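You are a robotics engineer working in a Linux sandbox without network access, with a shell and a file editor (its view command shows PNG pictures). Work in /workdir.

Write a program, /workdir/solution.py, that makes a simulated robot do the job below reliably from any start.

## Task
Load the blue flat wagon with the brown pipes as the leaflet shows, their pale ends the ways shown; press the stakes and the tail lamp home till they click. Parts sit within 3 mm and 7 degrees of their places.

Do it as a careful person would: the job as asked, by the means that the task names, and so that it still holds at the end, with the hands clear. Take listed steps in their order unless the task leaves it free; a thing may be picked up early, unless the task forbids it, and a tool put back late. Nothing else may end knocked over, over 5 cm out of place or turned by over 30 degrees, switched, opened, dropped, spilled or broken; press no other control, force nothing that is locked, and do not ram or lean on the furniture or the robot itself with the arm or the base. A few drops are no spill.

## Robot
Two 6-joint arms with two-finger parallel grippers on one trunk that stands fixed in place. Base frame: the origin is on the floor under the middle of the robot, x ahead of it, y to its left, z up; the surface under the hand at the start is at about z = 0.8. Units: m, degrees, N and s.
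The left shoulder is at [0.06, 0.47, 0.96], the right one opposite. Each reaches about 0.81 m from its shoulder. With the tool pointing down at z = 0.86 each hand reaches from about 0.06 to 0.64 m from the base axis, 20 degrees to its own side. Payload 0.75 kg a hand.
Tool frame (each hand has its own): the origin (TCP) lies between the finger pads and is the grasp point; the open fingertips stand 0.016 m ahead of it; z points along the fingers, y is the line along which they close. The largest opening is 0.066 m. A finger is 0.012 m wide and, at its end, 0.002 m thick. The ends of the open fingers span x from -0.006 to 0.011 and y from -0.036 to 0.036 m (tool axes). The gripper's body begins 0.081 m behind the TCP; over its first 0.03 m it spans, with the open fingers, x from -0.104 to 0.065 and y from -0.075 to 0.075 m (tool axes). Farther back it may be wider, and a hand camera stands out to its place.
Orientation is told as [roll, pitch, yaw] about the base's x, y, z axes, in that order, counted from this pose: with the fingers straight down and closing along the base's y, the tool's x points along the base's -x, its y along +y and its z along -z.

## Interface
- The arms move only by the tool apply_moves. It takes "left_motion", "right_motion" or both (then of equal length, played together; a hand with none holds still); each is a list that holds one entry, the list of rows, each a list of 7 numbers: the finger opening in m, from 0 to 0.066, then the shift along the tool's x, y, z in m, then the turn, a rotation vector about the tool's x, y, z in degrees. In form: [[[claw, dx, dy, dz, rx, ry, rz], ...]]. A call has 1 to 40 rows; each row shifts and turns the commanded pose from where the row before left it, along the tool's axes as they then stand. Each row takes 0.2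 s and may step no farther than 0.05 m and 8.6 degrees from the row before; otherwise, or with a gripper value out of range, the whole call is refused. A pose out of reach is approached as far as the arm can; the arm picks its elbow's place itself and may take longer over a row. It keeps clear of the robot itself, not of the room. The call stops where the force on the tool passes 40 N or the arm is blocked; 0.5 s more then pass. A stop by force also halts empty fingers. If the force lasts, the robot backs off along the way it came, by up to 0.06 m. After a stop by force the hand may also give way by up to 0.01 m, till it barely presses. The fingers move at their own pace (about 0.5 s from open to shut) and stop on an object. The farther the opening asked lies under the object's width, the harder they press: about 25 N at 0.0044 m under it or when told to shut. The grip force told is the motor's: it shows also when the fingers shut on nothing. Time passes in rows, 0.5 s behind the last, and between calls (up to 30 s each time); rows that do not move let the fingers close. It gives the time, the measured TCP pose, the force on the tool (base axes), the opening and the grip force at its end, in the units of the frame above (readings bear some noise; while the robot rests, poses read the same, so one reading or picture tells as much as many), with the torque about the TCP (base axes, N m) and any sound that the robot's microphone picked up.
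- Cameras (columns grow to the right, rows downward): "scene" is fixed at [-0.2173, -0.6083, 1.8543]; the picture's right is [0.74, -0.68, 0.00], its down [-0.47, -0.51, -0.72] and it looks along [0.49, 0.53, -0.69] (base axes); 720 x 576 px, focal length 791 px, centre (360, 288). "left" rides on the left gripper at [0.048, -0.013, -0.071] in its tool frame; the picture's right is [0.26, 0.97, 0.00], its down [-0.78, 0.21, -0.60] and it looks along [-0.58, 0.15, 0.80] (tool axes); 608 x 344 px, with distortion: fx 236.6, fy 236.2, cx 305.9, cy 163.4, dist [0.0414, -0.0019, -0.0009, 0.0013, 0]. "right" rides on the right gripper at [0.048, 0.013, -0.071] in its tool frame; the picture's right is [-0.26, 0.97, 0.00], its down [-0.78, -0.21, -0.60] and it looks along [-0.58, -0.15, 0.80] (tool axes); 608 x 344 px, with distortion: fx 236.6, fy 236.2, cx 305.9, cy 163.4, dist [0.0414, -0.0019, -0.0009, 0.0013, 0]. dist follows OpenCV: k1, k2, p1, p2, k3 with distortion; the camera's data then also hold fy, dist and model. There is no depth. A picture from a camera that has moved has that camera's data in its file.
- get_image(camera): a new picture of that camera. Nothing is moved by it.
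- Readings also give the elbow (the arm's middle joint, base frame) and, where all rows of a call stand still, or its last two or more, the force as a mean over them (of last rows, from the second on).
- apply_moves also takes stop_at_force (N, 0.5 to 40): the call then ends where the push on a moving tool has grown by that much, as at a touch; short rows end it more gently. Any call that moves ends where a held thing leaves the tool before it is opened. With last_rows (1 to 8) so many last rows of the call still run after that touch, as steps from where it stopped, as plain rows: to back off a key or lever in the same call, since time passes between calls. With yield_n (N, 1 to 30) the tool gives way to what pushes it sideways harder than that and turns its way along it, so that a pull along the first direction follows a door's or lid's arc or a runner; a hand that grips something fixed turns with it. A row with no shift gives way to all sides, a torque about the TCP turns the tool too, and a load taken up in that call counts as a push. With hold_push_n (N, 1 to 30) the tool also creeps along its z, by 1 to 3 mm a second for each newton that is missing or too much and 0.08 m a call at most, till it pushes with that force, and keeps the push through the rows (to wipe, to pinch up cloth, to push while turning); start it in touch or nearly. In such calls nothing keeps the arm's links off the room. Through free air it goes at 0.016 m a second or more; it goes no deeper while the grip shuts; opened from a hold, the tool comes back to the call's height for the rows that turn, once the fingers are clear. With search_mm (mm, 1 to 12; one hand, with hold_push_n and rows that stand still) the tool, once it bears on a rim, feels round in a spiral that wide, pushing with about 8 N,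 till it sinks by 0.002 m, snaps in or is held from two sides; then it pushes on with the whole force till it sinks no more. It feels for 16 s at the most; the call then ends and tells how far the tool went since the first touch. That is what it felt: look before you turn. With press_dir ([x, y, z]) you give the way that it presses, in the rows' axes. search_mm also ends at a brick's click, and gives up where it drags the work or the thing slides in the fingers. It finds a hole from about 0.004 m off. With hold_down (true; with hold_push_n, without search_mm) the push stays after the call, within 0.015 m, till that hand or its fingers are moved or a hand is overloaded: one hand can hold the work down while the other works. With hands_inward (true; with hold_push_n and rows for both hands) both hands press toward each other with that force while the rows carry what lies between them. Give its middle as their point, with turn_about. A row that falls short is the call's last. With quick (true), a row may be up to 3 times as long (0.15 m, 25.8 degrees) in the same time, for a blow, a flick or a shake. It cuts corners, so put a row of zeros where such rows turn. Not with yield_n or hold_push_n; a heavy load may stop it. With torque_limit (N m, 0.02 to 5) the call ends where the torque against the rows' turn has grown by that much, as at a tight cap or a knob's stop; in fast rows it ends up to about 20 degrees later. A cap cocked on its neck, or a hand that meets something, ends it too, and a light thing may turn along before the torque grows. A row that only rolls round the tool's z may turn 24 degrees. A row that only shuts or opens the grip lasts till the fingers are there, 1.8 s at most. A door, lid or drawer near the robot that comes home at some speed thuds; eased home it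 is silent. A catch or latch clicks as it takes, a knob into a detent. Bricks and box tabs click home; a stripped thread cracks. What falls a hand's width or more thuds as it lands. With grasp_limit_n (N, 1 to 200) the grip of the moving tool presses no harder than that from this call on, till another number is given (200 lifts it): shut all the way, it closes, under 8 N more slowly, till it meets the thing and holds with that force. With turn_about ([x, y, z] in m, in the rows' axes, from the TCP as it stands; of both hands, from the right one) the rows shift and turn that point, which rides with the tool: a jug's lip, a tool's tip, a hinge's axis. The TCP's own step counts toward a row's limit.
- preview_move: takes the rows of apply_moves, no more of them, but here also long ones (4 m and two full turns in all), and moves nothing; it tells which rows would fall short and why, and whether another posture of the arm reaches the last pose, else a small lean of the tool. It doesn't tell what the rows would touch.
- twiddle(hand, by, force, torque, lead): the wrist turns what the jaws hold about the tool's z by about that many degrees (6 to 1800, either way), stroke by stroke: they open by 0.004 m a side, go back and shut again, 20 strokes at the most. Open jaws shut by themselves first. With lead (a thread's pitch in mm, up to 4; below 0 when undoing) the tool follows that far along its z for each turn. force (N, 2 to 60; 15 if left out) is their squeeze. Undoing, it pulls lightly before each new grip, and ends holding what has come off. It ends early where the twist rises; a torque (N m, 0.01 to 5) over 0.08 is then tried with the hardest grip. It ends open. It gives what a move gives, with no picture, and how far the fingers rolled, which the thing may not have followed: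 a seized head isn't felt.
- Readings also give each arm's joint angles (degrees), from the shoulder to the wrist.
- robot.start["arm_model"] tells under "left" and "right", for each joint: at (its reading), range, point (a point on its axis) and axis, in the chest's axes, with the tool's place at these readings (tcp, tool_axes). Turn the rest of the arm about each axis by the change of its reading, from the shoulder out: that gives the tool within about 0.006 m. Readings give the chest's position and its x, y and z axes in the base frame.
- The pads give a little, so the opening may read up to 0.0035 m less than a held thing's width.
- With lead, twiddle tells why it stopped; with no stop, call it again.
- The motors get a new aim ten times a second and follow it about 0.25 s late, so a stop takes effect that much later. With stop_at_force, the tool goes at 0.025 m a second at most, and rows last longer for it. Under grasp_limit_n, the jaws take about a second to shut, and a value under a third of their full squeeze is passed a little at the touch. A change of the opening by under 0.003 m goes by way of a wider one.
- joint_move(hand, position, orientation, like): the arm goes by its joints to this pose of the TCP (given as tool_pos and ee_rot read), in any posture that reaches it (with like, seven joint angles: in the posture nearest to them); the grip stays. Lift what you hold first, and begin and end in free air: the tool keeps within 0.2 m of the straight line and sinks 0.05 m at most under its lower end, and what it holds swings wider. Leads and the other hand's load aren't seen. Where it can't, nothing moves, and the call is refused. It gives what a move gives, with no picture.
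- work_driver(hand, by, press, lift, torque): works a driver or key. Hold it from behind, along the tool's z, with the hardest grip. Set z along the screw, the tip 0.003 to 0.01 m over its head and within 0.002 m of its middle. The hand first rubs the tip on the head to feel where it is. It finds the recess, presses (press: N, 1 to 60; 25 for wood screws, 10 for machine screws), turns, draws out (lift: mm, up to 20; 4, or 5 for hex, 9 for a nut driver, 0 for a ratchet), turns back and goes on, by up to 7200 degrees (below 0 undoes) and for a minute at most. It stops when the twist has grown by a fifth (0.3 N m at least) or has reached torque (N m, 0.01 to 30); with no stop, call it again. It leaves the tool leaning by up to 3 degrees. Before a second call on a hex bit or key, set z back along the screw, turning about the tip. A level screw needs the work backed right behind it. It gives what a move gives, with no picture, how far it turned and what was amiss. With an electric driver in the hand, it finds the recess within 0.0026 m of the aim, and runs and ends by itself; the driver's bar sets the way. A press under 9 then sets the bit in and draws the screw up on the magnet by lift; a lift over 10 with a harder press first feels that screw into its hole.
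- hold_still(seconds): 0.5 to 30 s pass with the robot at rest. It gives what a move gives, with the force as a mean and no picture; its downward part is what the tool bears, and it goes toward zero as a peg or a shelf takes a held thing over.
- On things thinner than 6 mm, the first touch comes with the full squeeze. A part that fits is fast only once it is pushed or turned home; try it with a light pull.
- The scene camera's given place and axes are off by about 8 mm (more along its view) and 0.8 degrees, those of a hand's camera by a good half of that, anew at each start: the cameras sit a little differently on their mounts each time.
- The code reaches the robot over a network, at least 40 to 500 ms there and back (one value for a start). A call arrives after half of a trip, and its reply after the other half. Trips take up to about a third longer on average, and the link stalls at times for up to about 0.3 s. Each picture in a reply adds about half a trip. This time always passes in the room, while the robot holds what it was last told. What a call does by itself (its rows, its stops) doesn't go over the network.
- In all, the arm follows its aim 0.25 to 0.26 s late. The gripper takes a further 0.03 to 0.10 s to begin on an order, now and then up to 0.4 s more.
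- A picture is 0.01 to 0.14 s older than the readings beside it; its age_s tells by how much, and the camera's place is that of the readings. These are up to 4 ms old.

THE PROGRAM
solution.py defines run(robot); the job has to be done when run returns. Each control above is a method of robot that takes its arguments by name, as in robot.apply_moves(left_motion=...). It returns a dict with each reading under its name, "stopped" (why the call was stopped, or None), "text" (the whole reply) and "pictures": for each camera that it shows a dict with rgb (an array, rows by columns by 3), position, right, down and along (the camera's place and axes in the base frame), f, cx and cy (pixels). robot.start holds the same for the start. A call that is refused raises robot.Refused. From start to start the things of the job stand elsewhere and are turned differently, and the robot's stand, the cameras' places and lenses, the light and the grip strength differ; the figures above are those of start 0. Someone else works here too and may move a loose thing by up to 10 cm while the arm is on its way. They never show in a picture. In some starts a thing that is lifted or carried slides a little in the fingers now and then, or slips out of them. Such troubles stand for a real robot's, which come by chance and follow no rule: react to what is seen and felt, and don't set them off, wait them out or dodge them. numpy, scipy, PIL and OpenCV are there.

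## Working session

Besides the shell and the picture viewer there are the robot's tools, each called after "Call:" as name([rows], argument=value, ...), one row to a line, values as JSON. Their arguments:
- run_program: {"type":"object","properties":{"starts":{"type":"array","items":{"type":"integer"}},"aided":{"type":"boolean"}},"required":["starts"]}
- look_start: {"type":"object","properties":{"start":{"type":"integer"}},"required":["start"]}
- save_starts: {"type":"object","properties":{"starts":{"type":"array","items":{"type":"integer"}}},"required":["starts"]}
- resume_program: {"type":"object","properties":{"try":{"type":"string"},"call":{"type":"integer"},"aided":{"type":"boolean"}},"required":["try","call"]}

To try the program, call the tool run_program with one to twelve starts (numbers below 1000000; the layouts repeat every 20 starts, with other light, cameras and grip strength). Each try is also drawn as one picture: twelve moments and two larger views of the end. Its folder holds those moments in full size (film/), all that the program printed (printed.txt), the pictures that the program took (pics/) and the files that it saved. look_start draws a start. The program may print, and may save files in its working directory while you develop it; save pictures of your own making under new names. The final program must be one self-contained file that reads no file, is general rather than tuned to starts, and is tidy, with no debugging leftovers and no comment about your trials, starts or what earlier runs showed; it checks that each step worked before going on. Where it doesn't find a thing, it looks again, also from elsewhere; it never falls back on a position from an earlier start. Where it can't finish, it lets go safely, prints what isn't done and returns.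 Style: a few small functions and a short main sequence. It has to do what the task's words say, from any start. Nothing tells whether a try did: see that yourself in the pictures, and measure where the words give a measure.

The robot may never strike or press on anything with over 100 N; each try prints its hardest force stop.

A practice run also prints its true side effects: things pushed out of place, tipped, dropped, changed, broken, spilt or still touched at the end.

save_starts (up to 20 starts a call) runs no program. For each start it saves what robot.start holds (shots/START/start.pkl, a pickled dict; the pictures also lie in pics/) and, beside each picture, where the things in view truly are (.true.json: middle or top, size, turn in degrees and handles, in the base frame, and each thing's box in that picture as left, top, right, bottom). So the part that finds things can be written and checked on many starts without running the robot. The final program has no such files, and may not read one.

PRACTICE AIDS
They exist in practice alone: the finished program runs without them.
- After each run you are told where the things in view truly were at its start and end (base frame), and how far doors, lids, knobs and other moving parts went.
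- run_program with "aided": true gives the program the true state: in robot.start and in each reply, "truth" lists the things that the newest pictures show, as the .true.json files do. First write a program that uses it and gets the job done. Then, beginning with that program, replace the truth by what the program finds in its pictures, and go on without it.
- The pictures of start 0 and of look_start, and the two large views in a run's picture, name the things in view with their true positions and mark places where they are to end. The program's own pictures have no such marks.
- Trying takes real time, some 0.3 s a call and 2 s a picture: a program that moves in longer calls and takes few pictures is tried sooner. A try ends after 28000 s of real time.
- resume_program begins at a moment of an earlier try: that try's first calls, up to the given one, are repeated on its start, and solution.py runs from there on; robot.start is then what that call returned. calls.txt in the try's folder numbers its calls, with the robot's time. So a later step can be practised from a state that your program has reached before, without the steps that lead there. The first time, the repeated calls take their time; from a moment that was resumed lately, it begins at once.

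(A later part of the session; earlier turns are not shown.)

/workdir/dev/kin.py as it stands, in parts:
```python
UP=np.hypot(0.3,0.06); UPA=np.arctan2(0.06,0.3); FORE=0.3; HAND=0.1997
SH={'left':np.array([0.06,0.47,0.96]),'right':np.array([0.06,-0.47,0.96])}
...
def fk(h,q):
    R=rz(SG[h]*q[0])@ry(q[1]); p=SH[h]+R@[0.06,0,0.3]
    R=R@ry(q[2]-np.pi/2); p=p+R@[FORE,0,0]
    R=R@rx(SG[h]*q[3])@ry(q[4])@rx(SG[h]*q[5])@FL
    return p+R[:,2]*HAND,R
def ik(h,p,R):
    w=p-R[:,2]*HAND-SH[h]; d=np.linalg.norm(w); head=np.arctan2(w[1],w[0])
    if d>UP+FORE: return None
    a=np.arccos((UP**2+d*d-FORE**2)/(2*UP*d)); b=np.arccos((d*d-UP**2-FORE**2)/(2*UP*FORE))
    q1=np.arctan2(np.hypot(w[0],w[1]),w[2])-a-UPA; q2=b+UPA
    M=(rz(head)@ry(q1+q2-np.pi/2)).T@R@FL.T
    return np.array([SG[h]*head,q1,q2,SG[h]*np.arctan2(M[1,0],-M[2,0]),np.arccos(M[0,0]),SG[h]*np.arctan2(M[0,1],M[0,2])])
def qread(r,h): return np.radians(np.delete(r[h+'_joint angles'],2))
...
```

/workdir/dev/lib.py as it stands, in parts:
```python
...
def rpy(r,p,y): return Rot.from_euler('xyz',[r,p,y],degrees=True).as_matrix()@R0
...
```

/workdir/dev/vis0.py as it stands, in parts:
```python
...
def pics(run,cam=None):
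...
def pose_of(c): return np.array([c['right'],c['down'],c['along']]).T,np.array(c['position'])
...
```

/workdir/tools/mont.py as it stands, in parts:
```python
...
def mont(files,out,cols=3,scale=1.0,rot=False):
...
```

View /tmp/a.png

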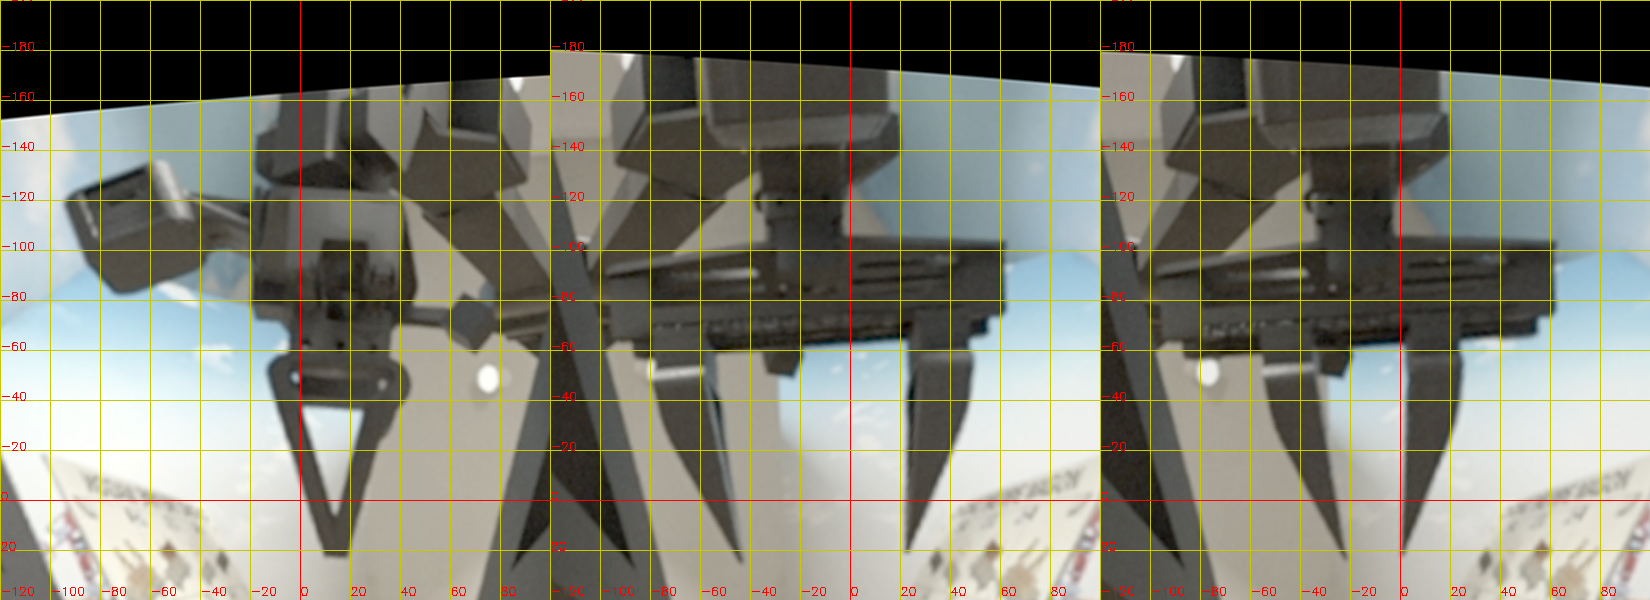

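```bash
cd /workdir
cd runs/004_start3/pics; ls *right.png | tr '\n' ' '; python3 -c "
import sys,glob,cv2,numpy as np; sys.path.insert(0,'/workdir/tools'); from mont import mont
r=sorted(glob.glob('*_right.png'))
mont(['029_left.png','032_left.png','034_left.png','050_left.png',r[2],r[4]],'/tmp/a.png',2,1.5)"
```

```text
000_right.png 155_right.png 157_right.png 160_right.png 162_right.png 164_right.png 166_right.png 169_right.png 
```

View /tmp/a.png

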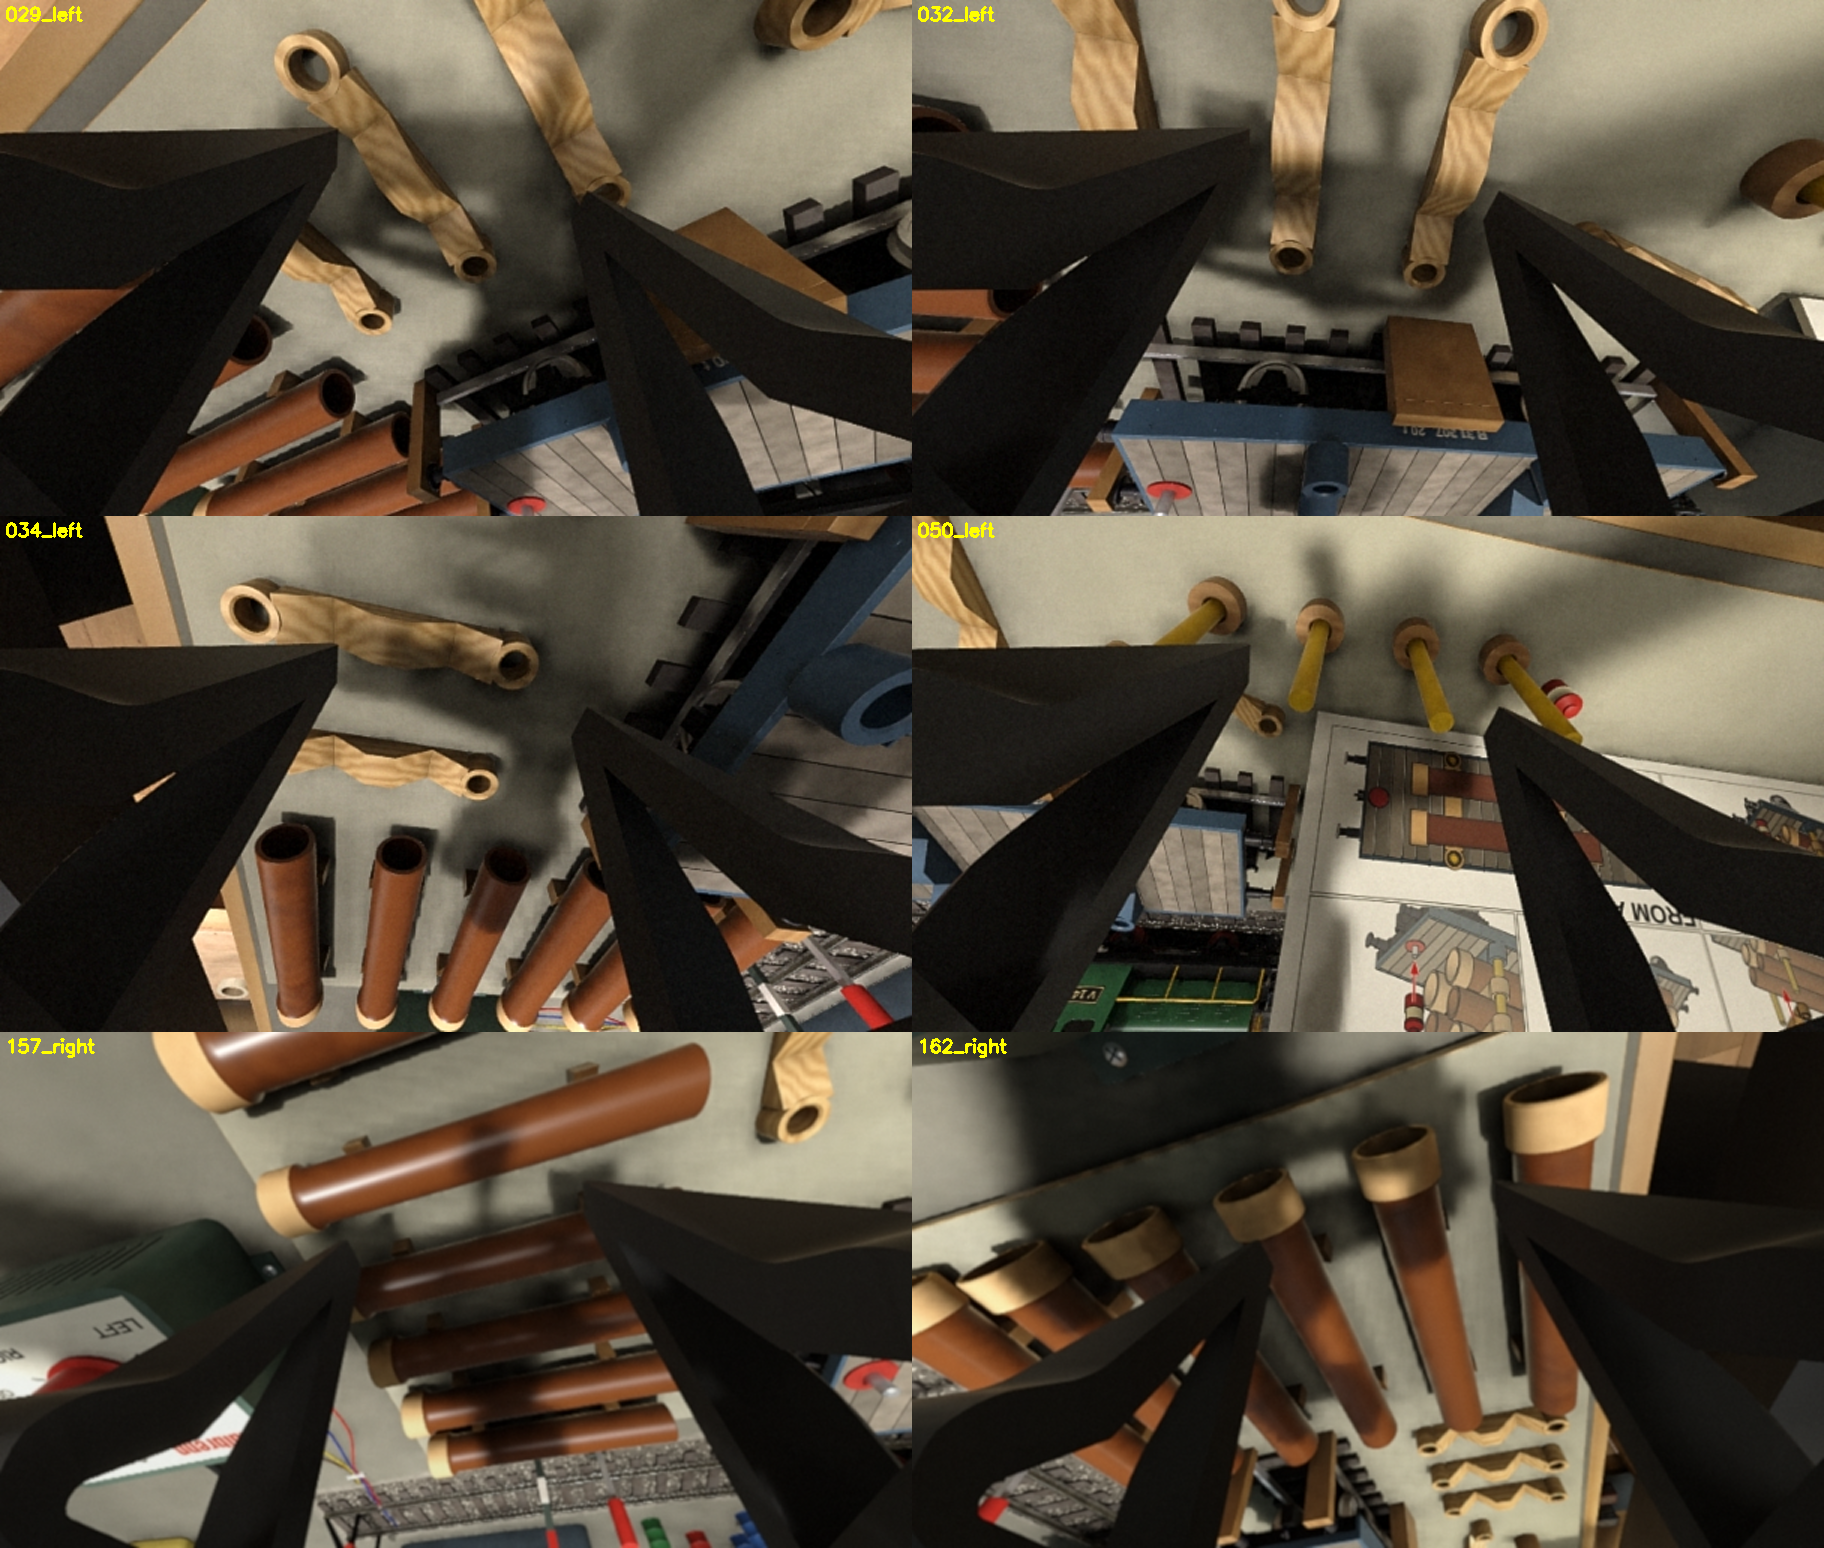

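```bash
cd /workdir/dev; sed -i 's/np.hypot(0.3,0.06); UPA=np.arctan2(0.06,0.3)/np.hypot(0.3,0.05955); UPA=np.arctan2(0.05955,0.3)/; s/R@\[0.06,0,0.3\]/R@[0.05955,0,0.3]/' kin.py; cat base.py kin.py > lib.py; cat > a7.py <<'E'
from trk0 import *
for run,h in [('004_start3','left'),('004_start19','left'),('004_start3','right'),('006_start3','right')]:
    P=pics(run,h); M=[];D=[];D2=[]
    for n,c in P.items():
        r=c['read']; p,R=fk(h,qread(r,h)); Rc,pc=pose_of(c); M.append(np.r_[R.T@(pc-p),Rot.from_matrix(R.T@Rc).as_rotvec()])
        D.append(np.r_[(np.array(r[h+'_tool_pos'])-p)*1e3,np.degrees(Rot.from_matrix(rpy(*r[h+'_ee_rot'])@R.T).as_rotvec())])
    M=np.array(M); m=M.mean(0); MR=Rot.from_rotvec(m[3:]).as_matrix(); E=[]
    for n,c in P.items():
        r=c['read']; Rc,pc=pose_of(c); R=Rot.from_matrix(Rc).as_matrix()@MR.T; p=pc-R@m[:3]
        E.append(np.r_[np.degrees(ik(h,p,R)-qread(r,h)),(p-r[h+'_tool_pos'])*1e3])
    print(run,h,m.round(5),np.degrees(m[3:]).round(2)); print('  pos vs fk',np.mean(D,0).round(2),np.std(D,0).round(3)); print('  cam vs q, pos',np.std(E,0).round(3))
log=pickle.load(open('../runs/003_start3/log.pkl','rb'))
for n,k,r in log[2:5]: print(r['left_tool_pos'],r['left_joint angles'],r['right_tool_pos'],r['right_joint angles'])
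E
python3 a7.py
```

```text
004_start3 left [ 0.04812 -0.01286 -0.07019 -0.5437  -0.41984  1.26364] [-31.15 -24.06  72.4 ]
  pos vs fk [ 0.13  0.04 -0.13  0.01 -0.04  0.04] [0.239 0.209 0.285 0.063 0.051 0.052]
  cam vs q, pos [0.032 0.053 0.094 0.05  0.069 0.058 0.176 0.177 0.194]
004_start19 left [ 0.04773 -0.01282 -0.06997 -0.54469 -0.41853  1.26467] [-31.21 -23.98  72.46]
  pos vs fk [ 0.08  0.    0.03 -0.01 -0.05  0.03] [0.256 0.208 0.236 0.054 0.045 0.051]
  cam vs q, pos [0.049 0.096 0.156 0.124 0.146 0.116 0.422 0.294 0.326]
004_start3 right [ 0.04765  0.01283 -0.07069 -0.44766 -0.58275  1.76055] [-25.65 -33.39 100.87]
  pos vs fk [-0.04  0.1  -0.15  0.03  0.01 -0.07] [0.21  0.236 0.261 0.042 0.066 0.051]
  cam vs q, pos [0.058 0.105 0.183 0.061 0.124 0.122 0.23  0.275 0.374]
006_start3 right [ 0.04758  0.01258 -0.07039 -0.44788 -0.58327  1.76062] [-25.66 -33.42 100.88]
  pos vs fk [-0.12  0.13  0.21  0.05  0.08 -0.01] [0.108 0.139 0.196 0.024 0.016 0.019]
  cam vs q, pos [0.014 0.023 0.024 0.014 0.012 0.048 0.074 0.112 0.076]
[0.3514, 0.228, 1.0651] [39.7, 4.6, 0.0, 83.4, -0.1, 93.2, 39.7] [0.2803, -0.0696, 1.1023] [61.1, 23.7, 0.0, 48.5, 0.1, 108.9, 60.7]
[0.3514, 0.228, 1.0651] [39.7, 4.6, 0.0, 83.4, -0.1, 93.2, 39.7] [0.2803, -0.0696, 1.1023] [61.1, 23.7, 0.0, 48.5, 0.1, 108.9, 60.7]
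[0.3514, 0.228, 1.0651] [39.7, 4.6, 0.0, 83.4, -0.1, 93.2, 39.7] [0.2803, -0.0696, 1.1023] [61.1, 23.7, 0.0, 48.5, 0.1, 108.9, 60.7]
```

View /tmp/b.png

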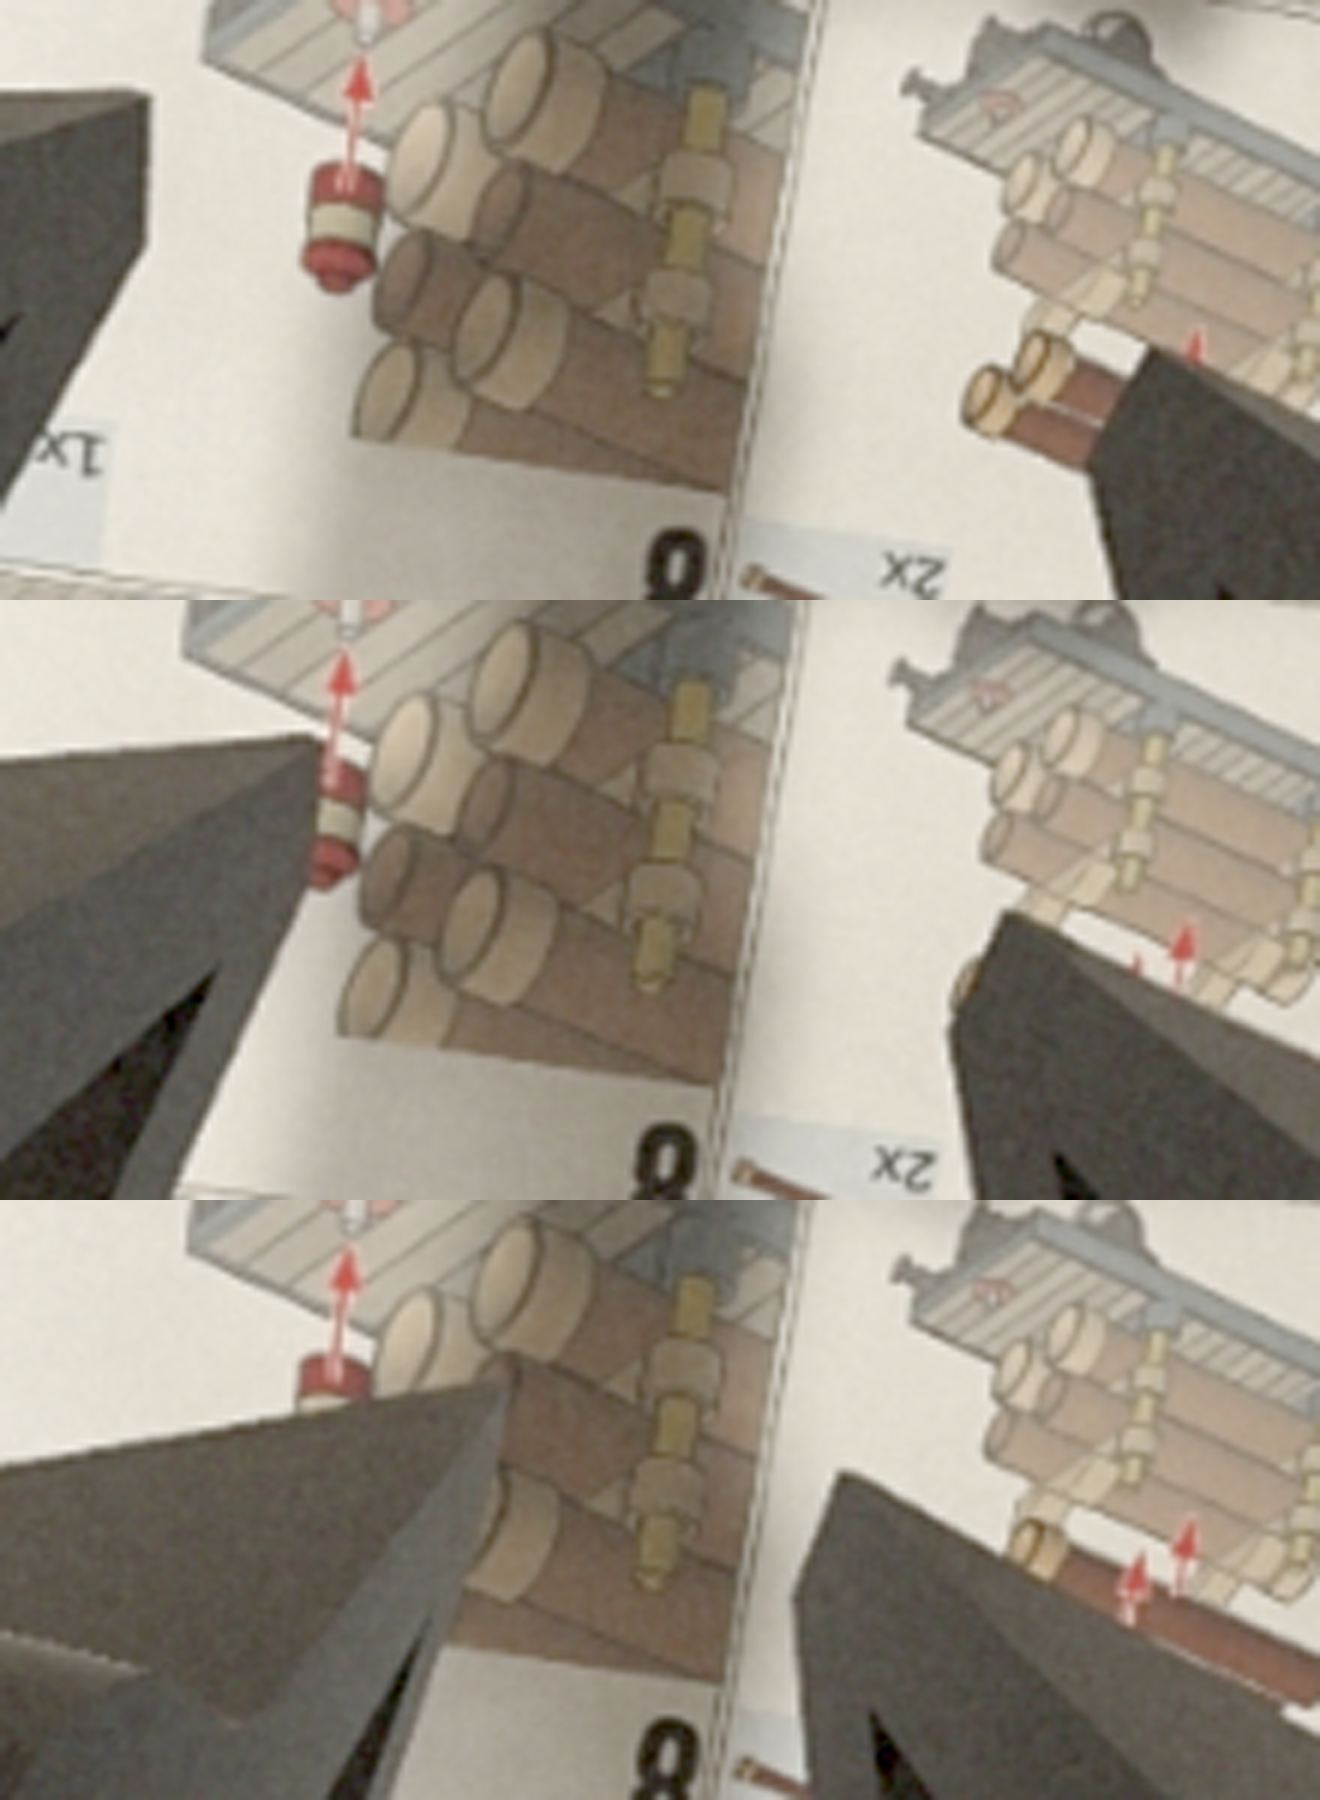

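```bash
cd /workdir && ls && wc -l dev/*.py tools/*.py && cat dev/base.py dev/kin.py
```

```text
dev
pics
runs
shots
solution.py
start0
tools
   12 dev/a1.py
   22 dev/a2.py
   19 dev/a3.py
   22 dev/a4.py
   32 dev/a5.py
   21 dev/a6.py
   13 dev/a7.py
   36 dev/base.py
   21 dev/e1.py
   20 dev/e2.py
   12 dev/e3.py
   29 dev/kin.py
   65 dev/lib.py
   18 dev/plot.py
   63 dev/trk0.py
   22 dev/vis0.py
   32 tools/leaf.py
   15 tools/mont.py
   21 tools/truth.py
  495 total
import numpy as np, pickle, time, os, cv2
from scipy.spatial.transform import Rotation as Rot
R0=np.diag([-1.,1,-1])
def rpy(r,p,y): return Rot.from_euler('xyz',[r,p,y],degrees=True).as_matrix()@R0
def torpy(R): return Rot.from_matrix(R@R0.T).as_euler('xyz',degrees=True)
class Dev:
    def __init__(s,robot):
        s.r=robot; s.last=robot.start; s.log=[('start',{},robot.start)]
        s.cmd={h:s.meas(h) for h in('left','right')}
        for h in s.cmd: s.cmd[h]=(s.cmd[h][0],rpy(0,0,0))
        s.grip={h:robot.start[h+'_width'] for h in s.cmd}
    def meas(s,h): return np.array(s.last[h+'_tool_pos']),rpy(*s.last[h+'_ee_rot'])
    def call(s,name,**k):
        r=getattr(s.r,name)(**k); s.log.append((name,k,r))
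        if 'left_tool_pos' in r: s.last=r
        return r
    def rows(s,h,p,R,g,step=0.03,ang=6):
        p0,Ra=s.cmd[h]; rv=Rot.from_matrix(Ra.T@R).as_rotvec()
        n=int(max(1,np.ceil(np.linalg.norm(p-p0)/step),np.ceil(np.degrees(np.linalg.norm(rv))/ang)))
        out=[]
        for i in range(n):
            Ri=Ra@Rot.from_rotvec(rv*i/n).as_matrix()
            out.append([g,*map(float,Ri.T@(p-p0)/n),*map(float,np.degrees(rv/n))])
        return out
    def go(s,h,p,R=None,g=None,step=0.03,**k):
        p=np.array(p,float); R=s.cmd[h][1] if R is None else R
        if g is not None: s.grip[h]=g
        rows=s.rows(h,p,R,s.grip[h],step)
        for i in range(0,len(rows),40):
            r=s.call('apply_moves',**{h+'_motion':[rows[i:i+40]]},**k)
        s.cmd[h]=(p,R)
        m=s.meas(h)
        print(h,'t',r['time'],'cmd',p.round(4),torpy(R).round(1),'err',((m[0]-p)*1e3).round(1),np.degrees(Rot.from_matrix(m[1]@R.T).as_rotvec()).round(1),'F',r[h+'_contact_force'],'w',r[h+'_width'],r['stopped'])
        return r
    def pic(s,c): return s.call('get_image',camera=c)
    def save(s): pickle.dump(s.log,open('log.pkl','wb'))
UP=np.hypot(0.3,0.05955); UPA=np.arctan2(0.05955,0.3); FORE=0.3; HAND=0.1997
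SH={'left':np.array([0.06,0.47,0.96]),'right':np.array([0.06,-0.47,0.96])}
SG={'left':-1,'right':1}
def rx(a): c,s=np.cos(a),np.sin(a); return np.array([[1,0,0],[0,c,-s],[0,s,c]])
def ry(a): c,s=np.cos(a),np.sin(a); return np.array([[c,0,s],[0,1,0],[-s,0,c]])
def rz(a): c,s=np.cos(a),np.sin(a); return np.array([[c,-s,0],[s,c,0],[0,0,1]])
FL=ry(np.pi/2)
def fk(h,q):
    R=rz(SG[h]*q[0])@ry(q[1]); p=SH[h]+R@[0.05955,0,0.3]
    R=R@ry(q[2]-np.pi/2); p=p+R@[FORE,0,0]
    R=R@rx(SG[h]*q[3])@ry(q[4])@rx(SG[h]*q[5])@FL
    return p+R[:,2]*HAND,R
def ik(h,p,R):
    w=p-R[:,2]*HAND-SH[h]; d=np.linalg.norm(w); head=np.arctan2(w[1],w[0])
    if d>UP+FORE: return None
    a=np.arccos((UP**2+d*d-FORE**2)/(2*UP*d)); b=np.arccos((d*d-UP**2-FORE**2)/(2*UP*FORE))
    q1=np.arctan2(np.hypot(w[0],w[1]),w[2])-a-UPA; q2=b+UPA
    M=(rz(head)@ry(q1+q2-np.pi/2)).T@R@FL.T
    return np.array([SG[h]*head,q1,q2,SG[h]*np.arctan2(M[1,0],-M[2,0]),np.arccos(M[0,0]),SG[h]*np.arctan2(M[0,1],M[0,2])])
def qread(r,h): return np.radians(np.delete(r[h+'_joint angles'],2))
def reach(h,p,R): return np.linalg.norm(p-R[:,2]*HAND-SH[h])
def jm(d,h,p,R):
    p=np.array(p,float)
    r=d.call('joint_move',hand=h,position=list(map(float,p)),orientation=list(map(float,torpy(R)))); d.cmd[h]=(p,R)
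    print('jm',h,r['time'],((d.meas(h)[0]-p)*1e3).round(1),r['stopped']); d.log.append(('cmd',{'h':h},d.cmd[h])); return r
def sgo(d,h,p,R=None,g=None,**k):
    R=d.cmd[h][1] if R is None else R
    if reach(h,np.array(p),R)>0.598: print('skip',p,reach(h,np.array(p),R)); return None
    r=d.go(h,p,R,g,**k); d.log.append(('cmd',{'h':h},d.cmd[h])); return r
```

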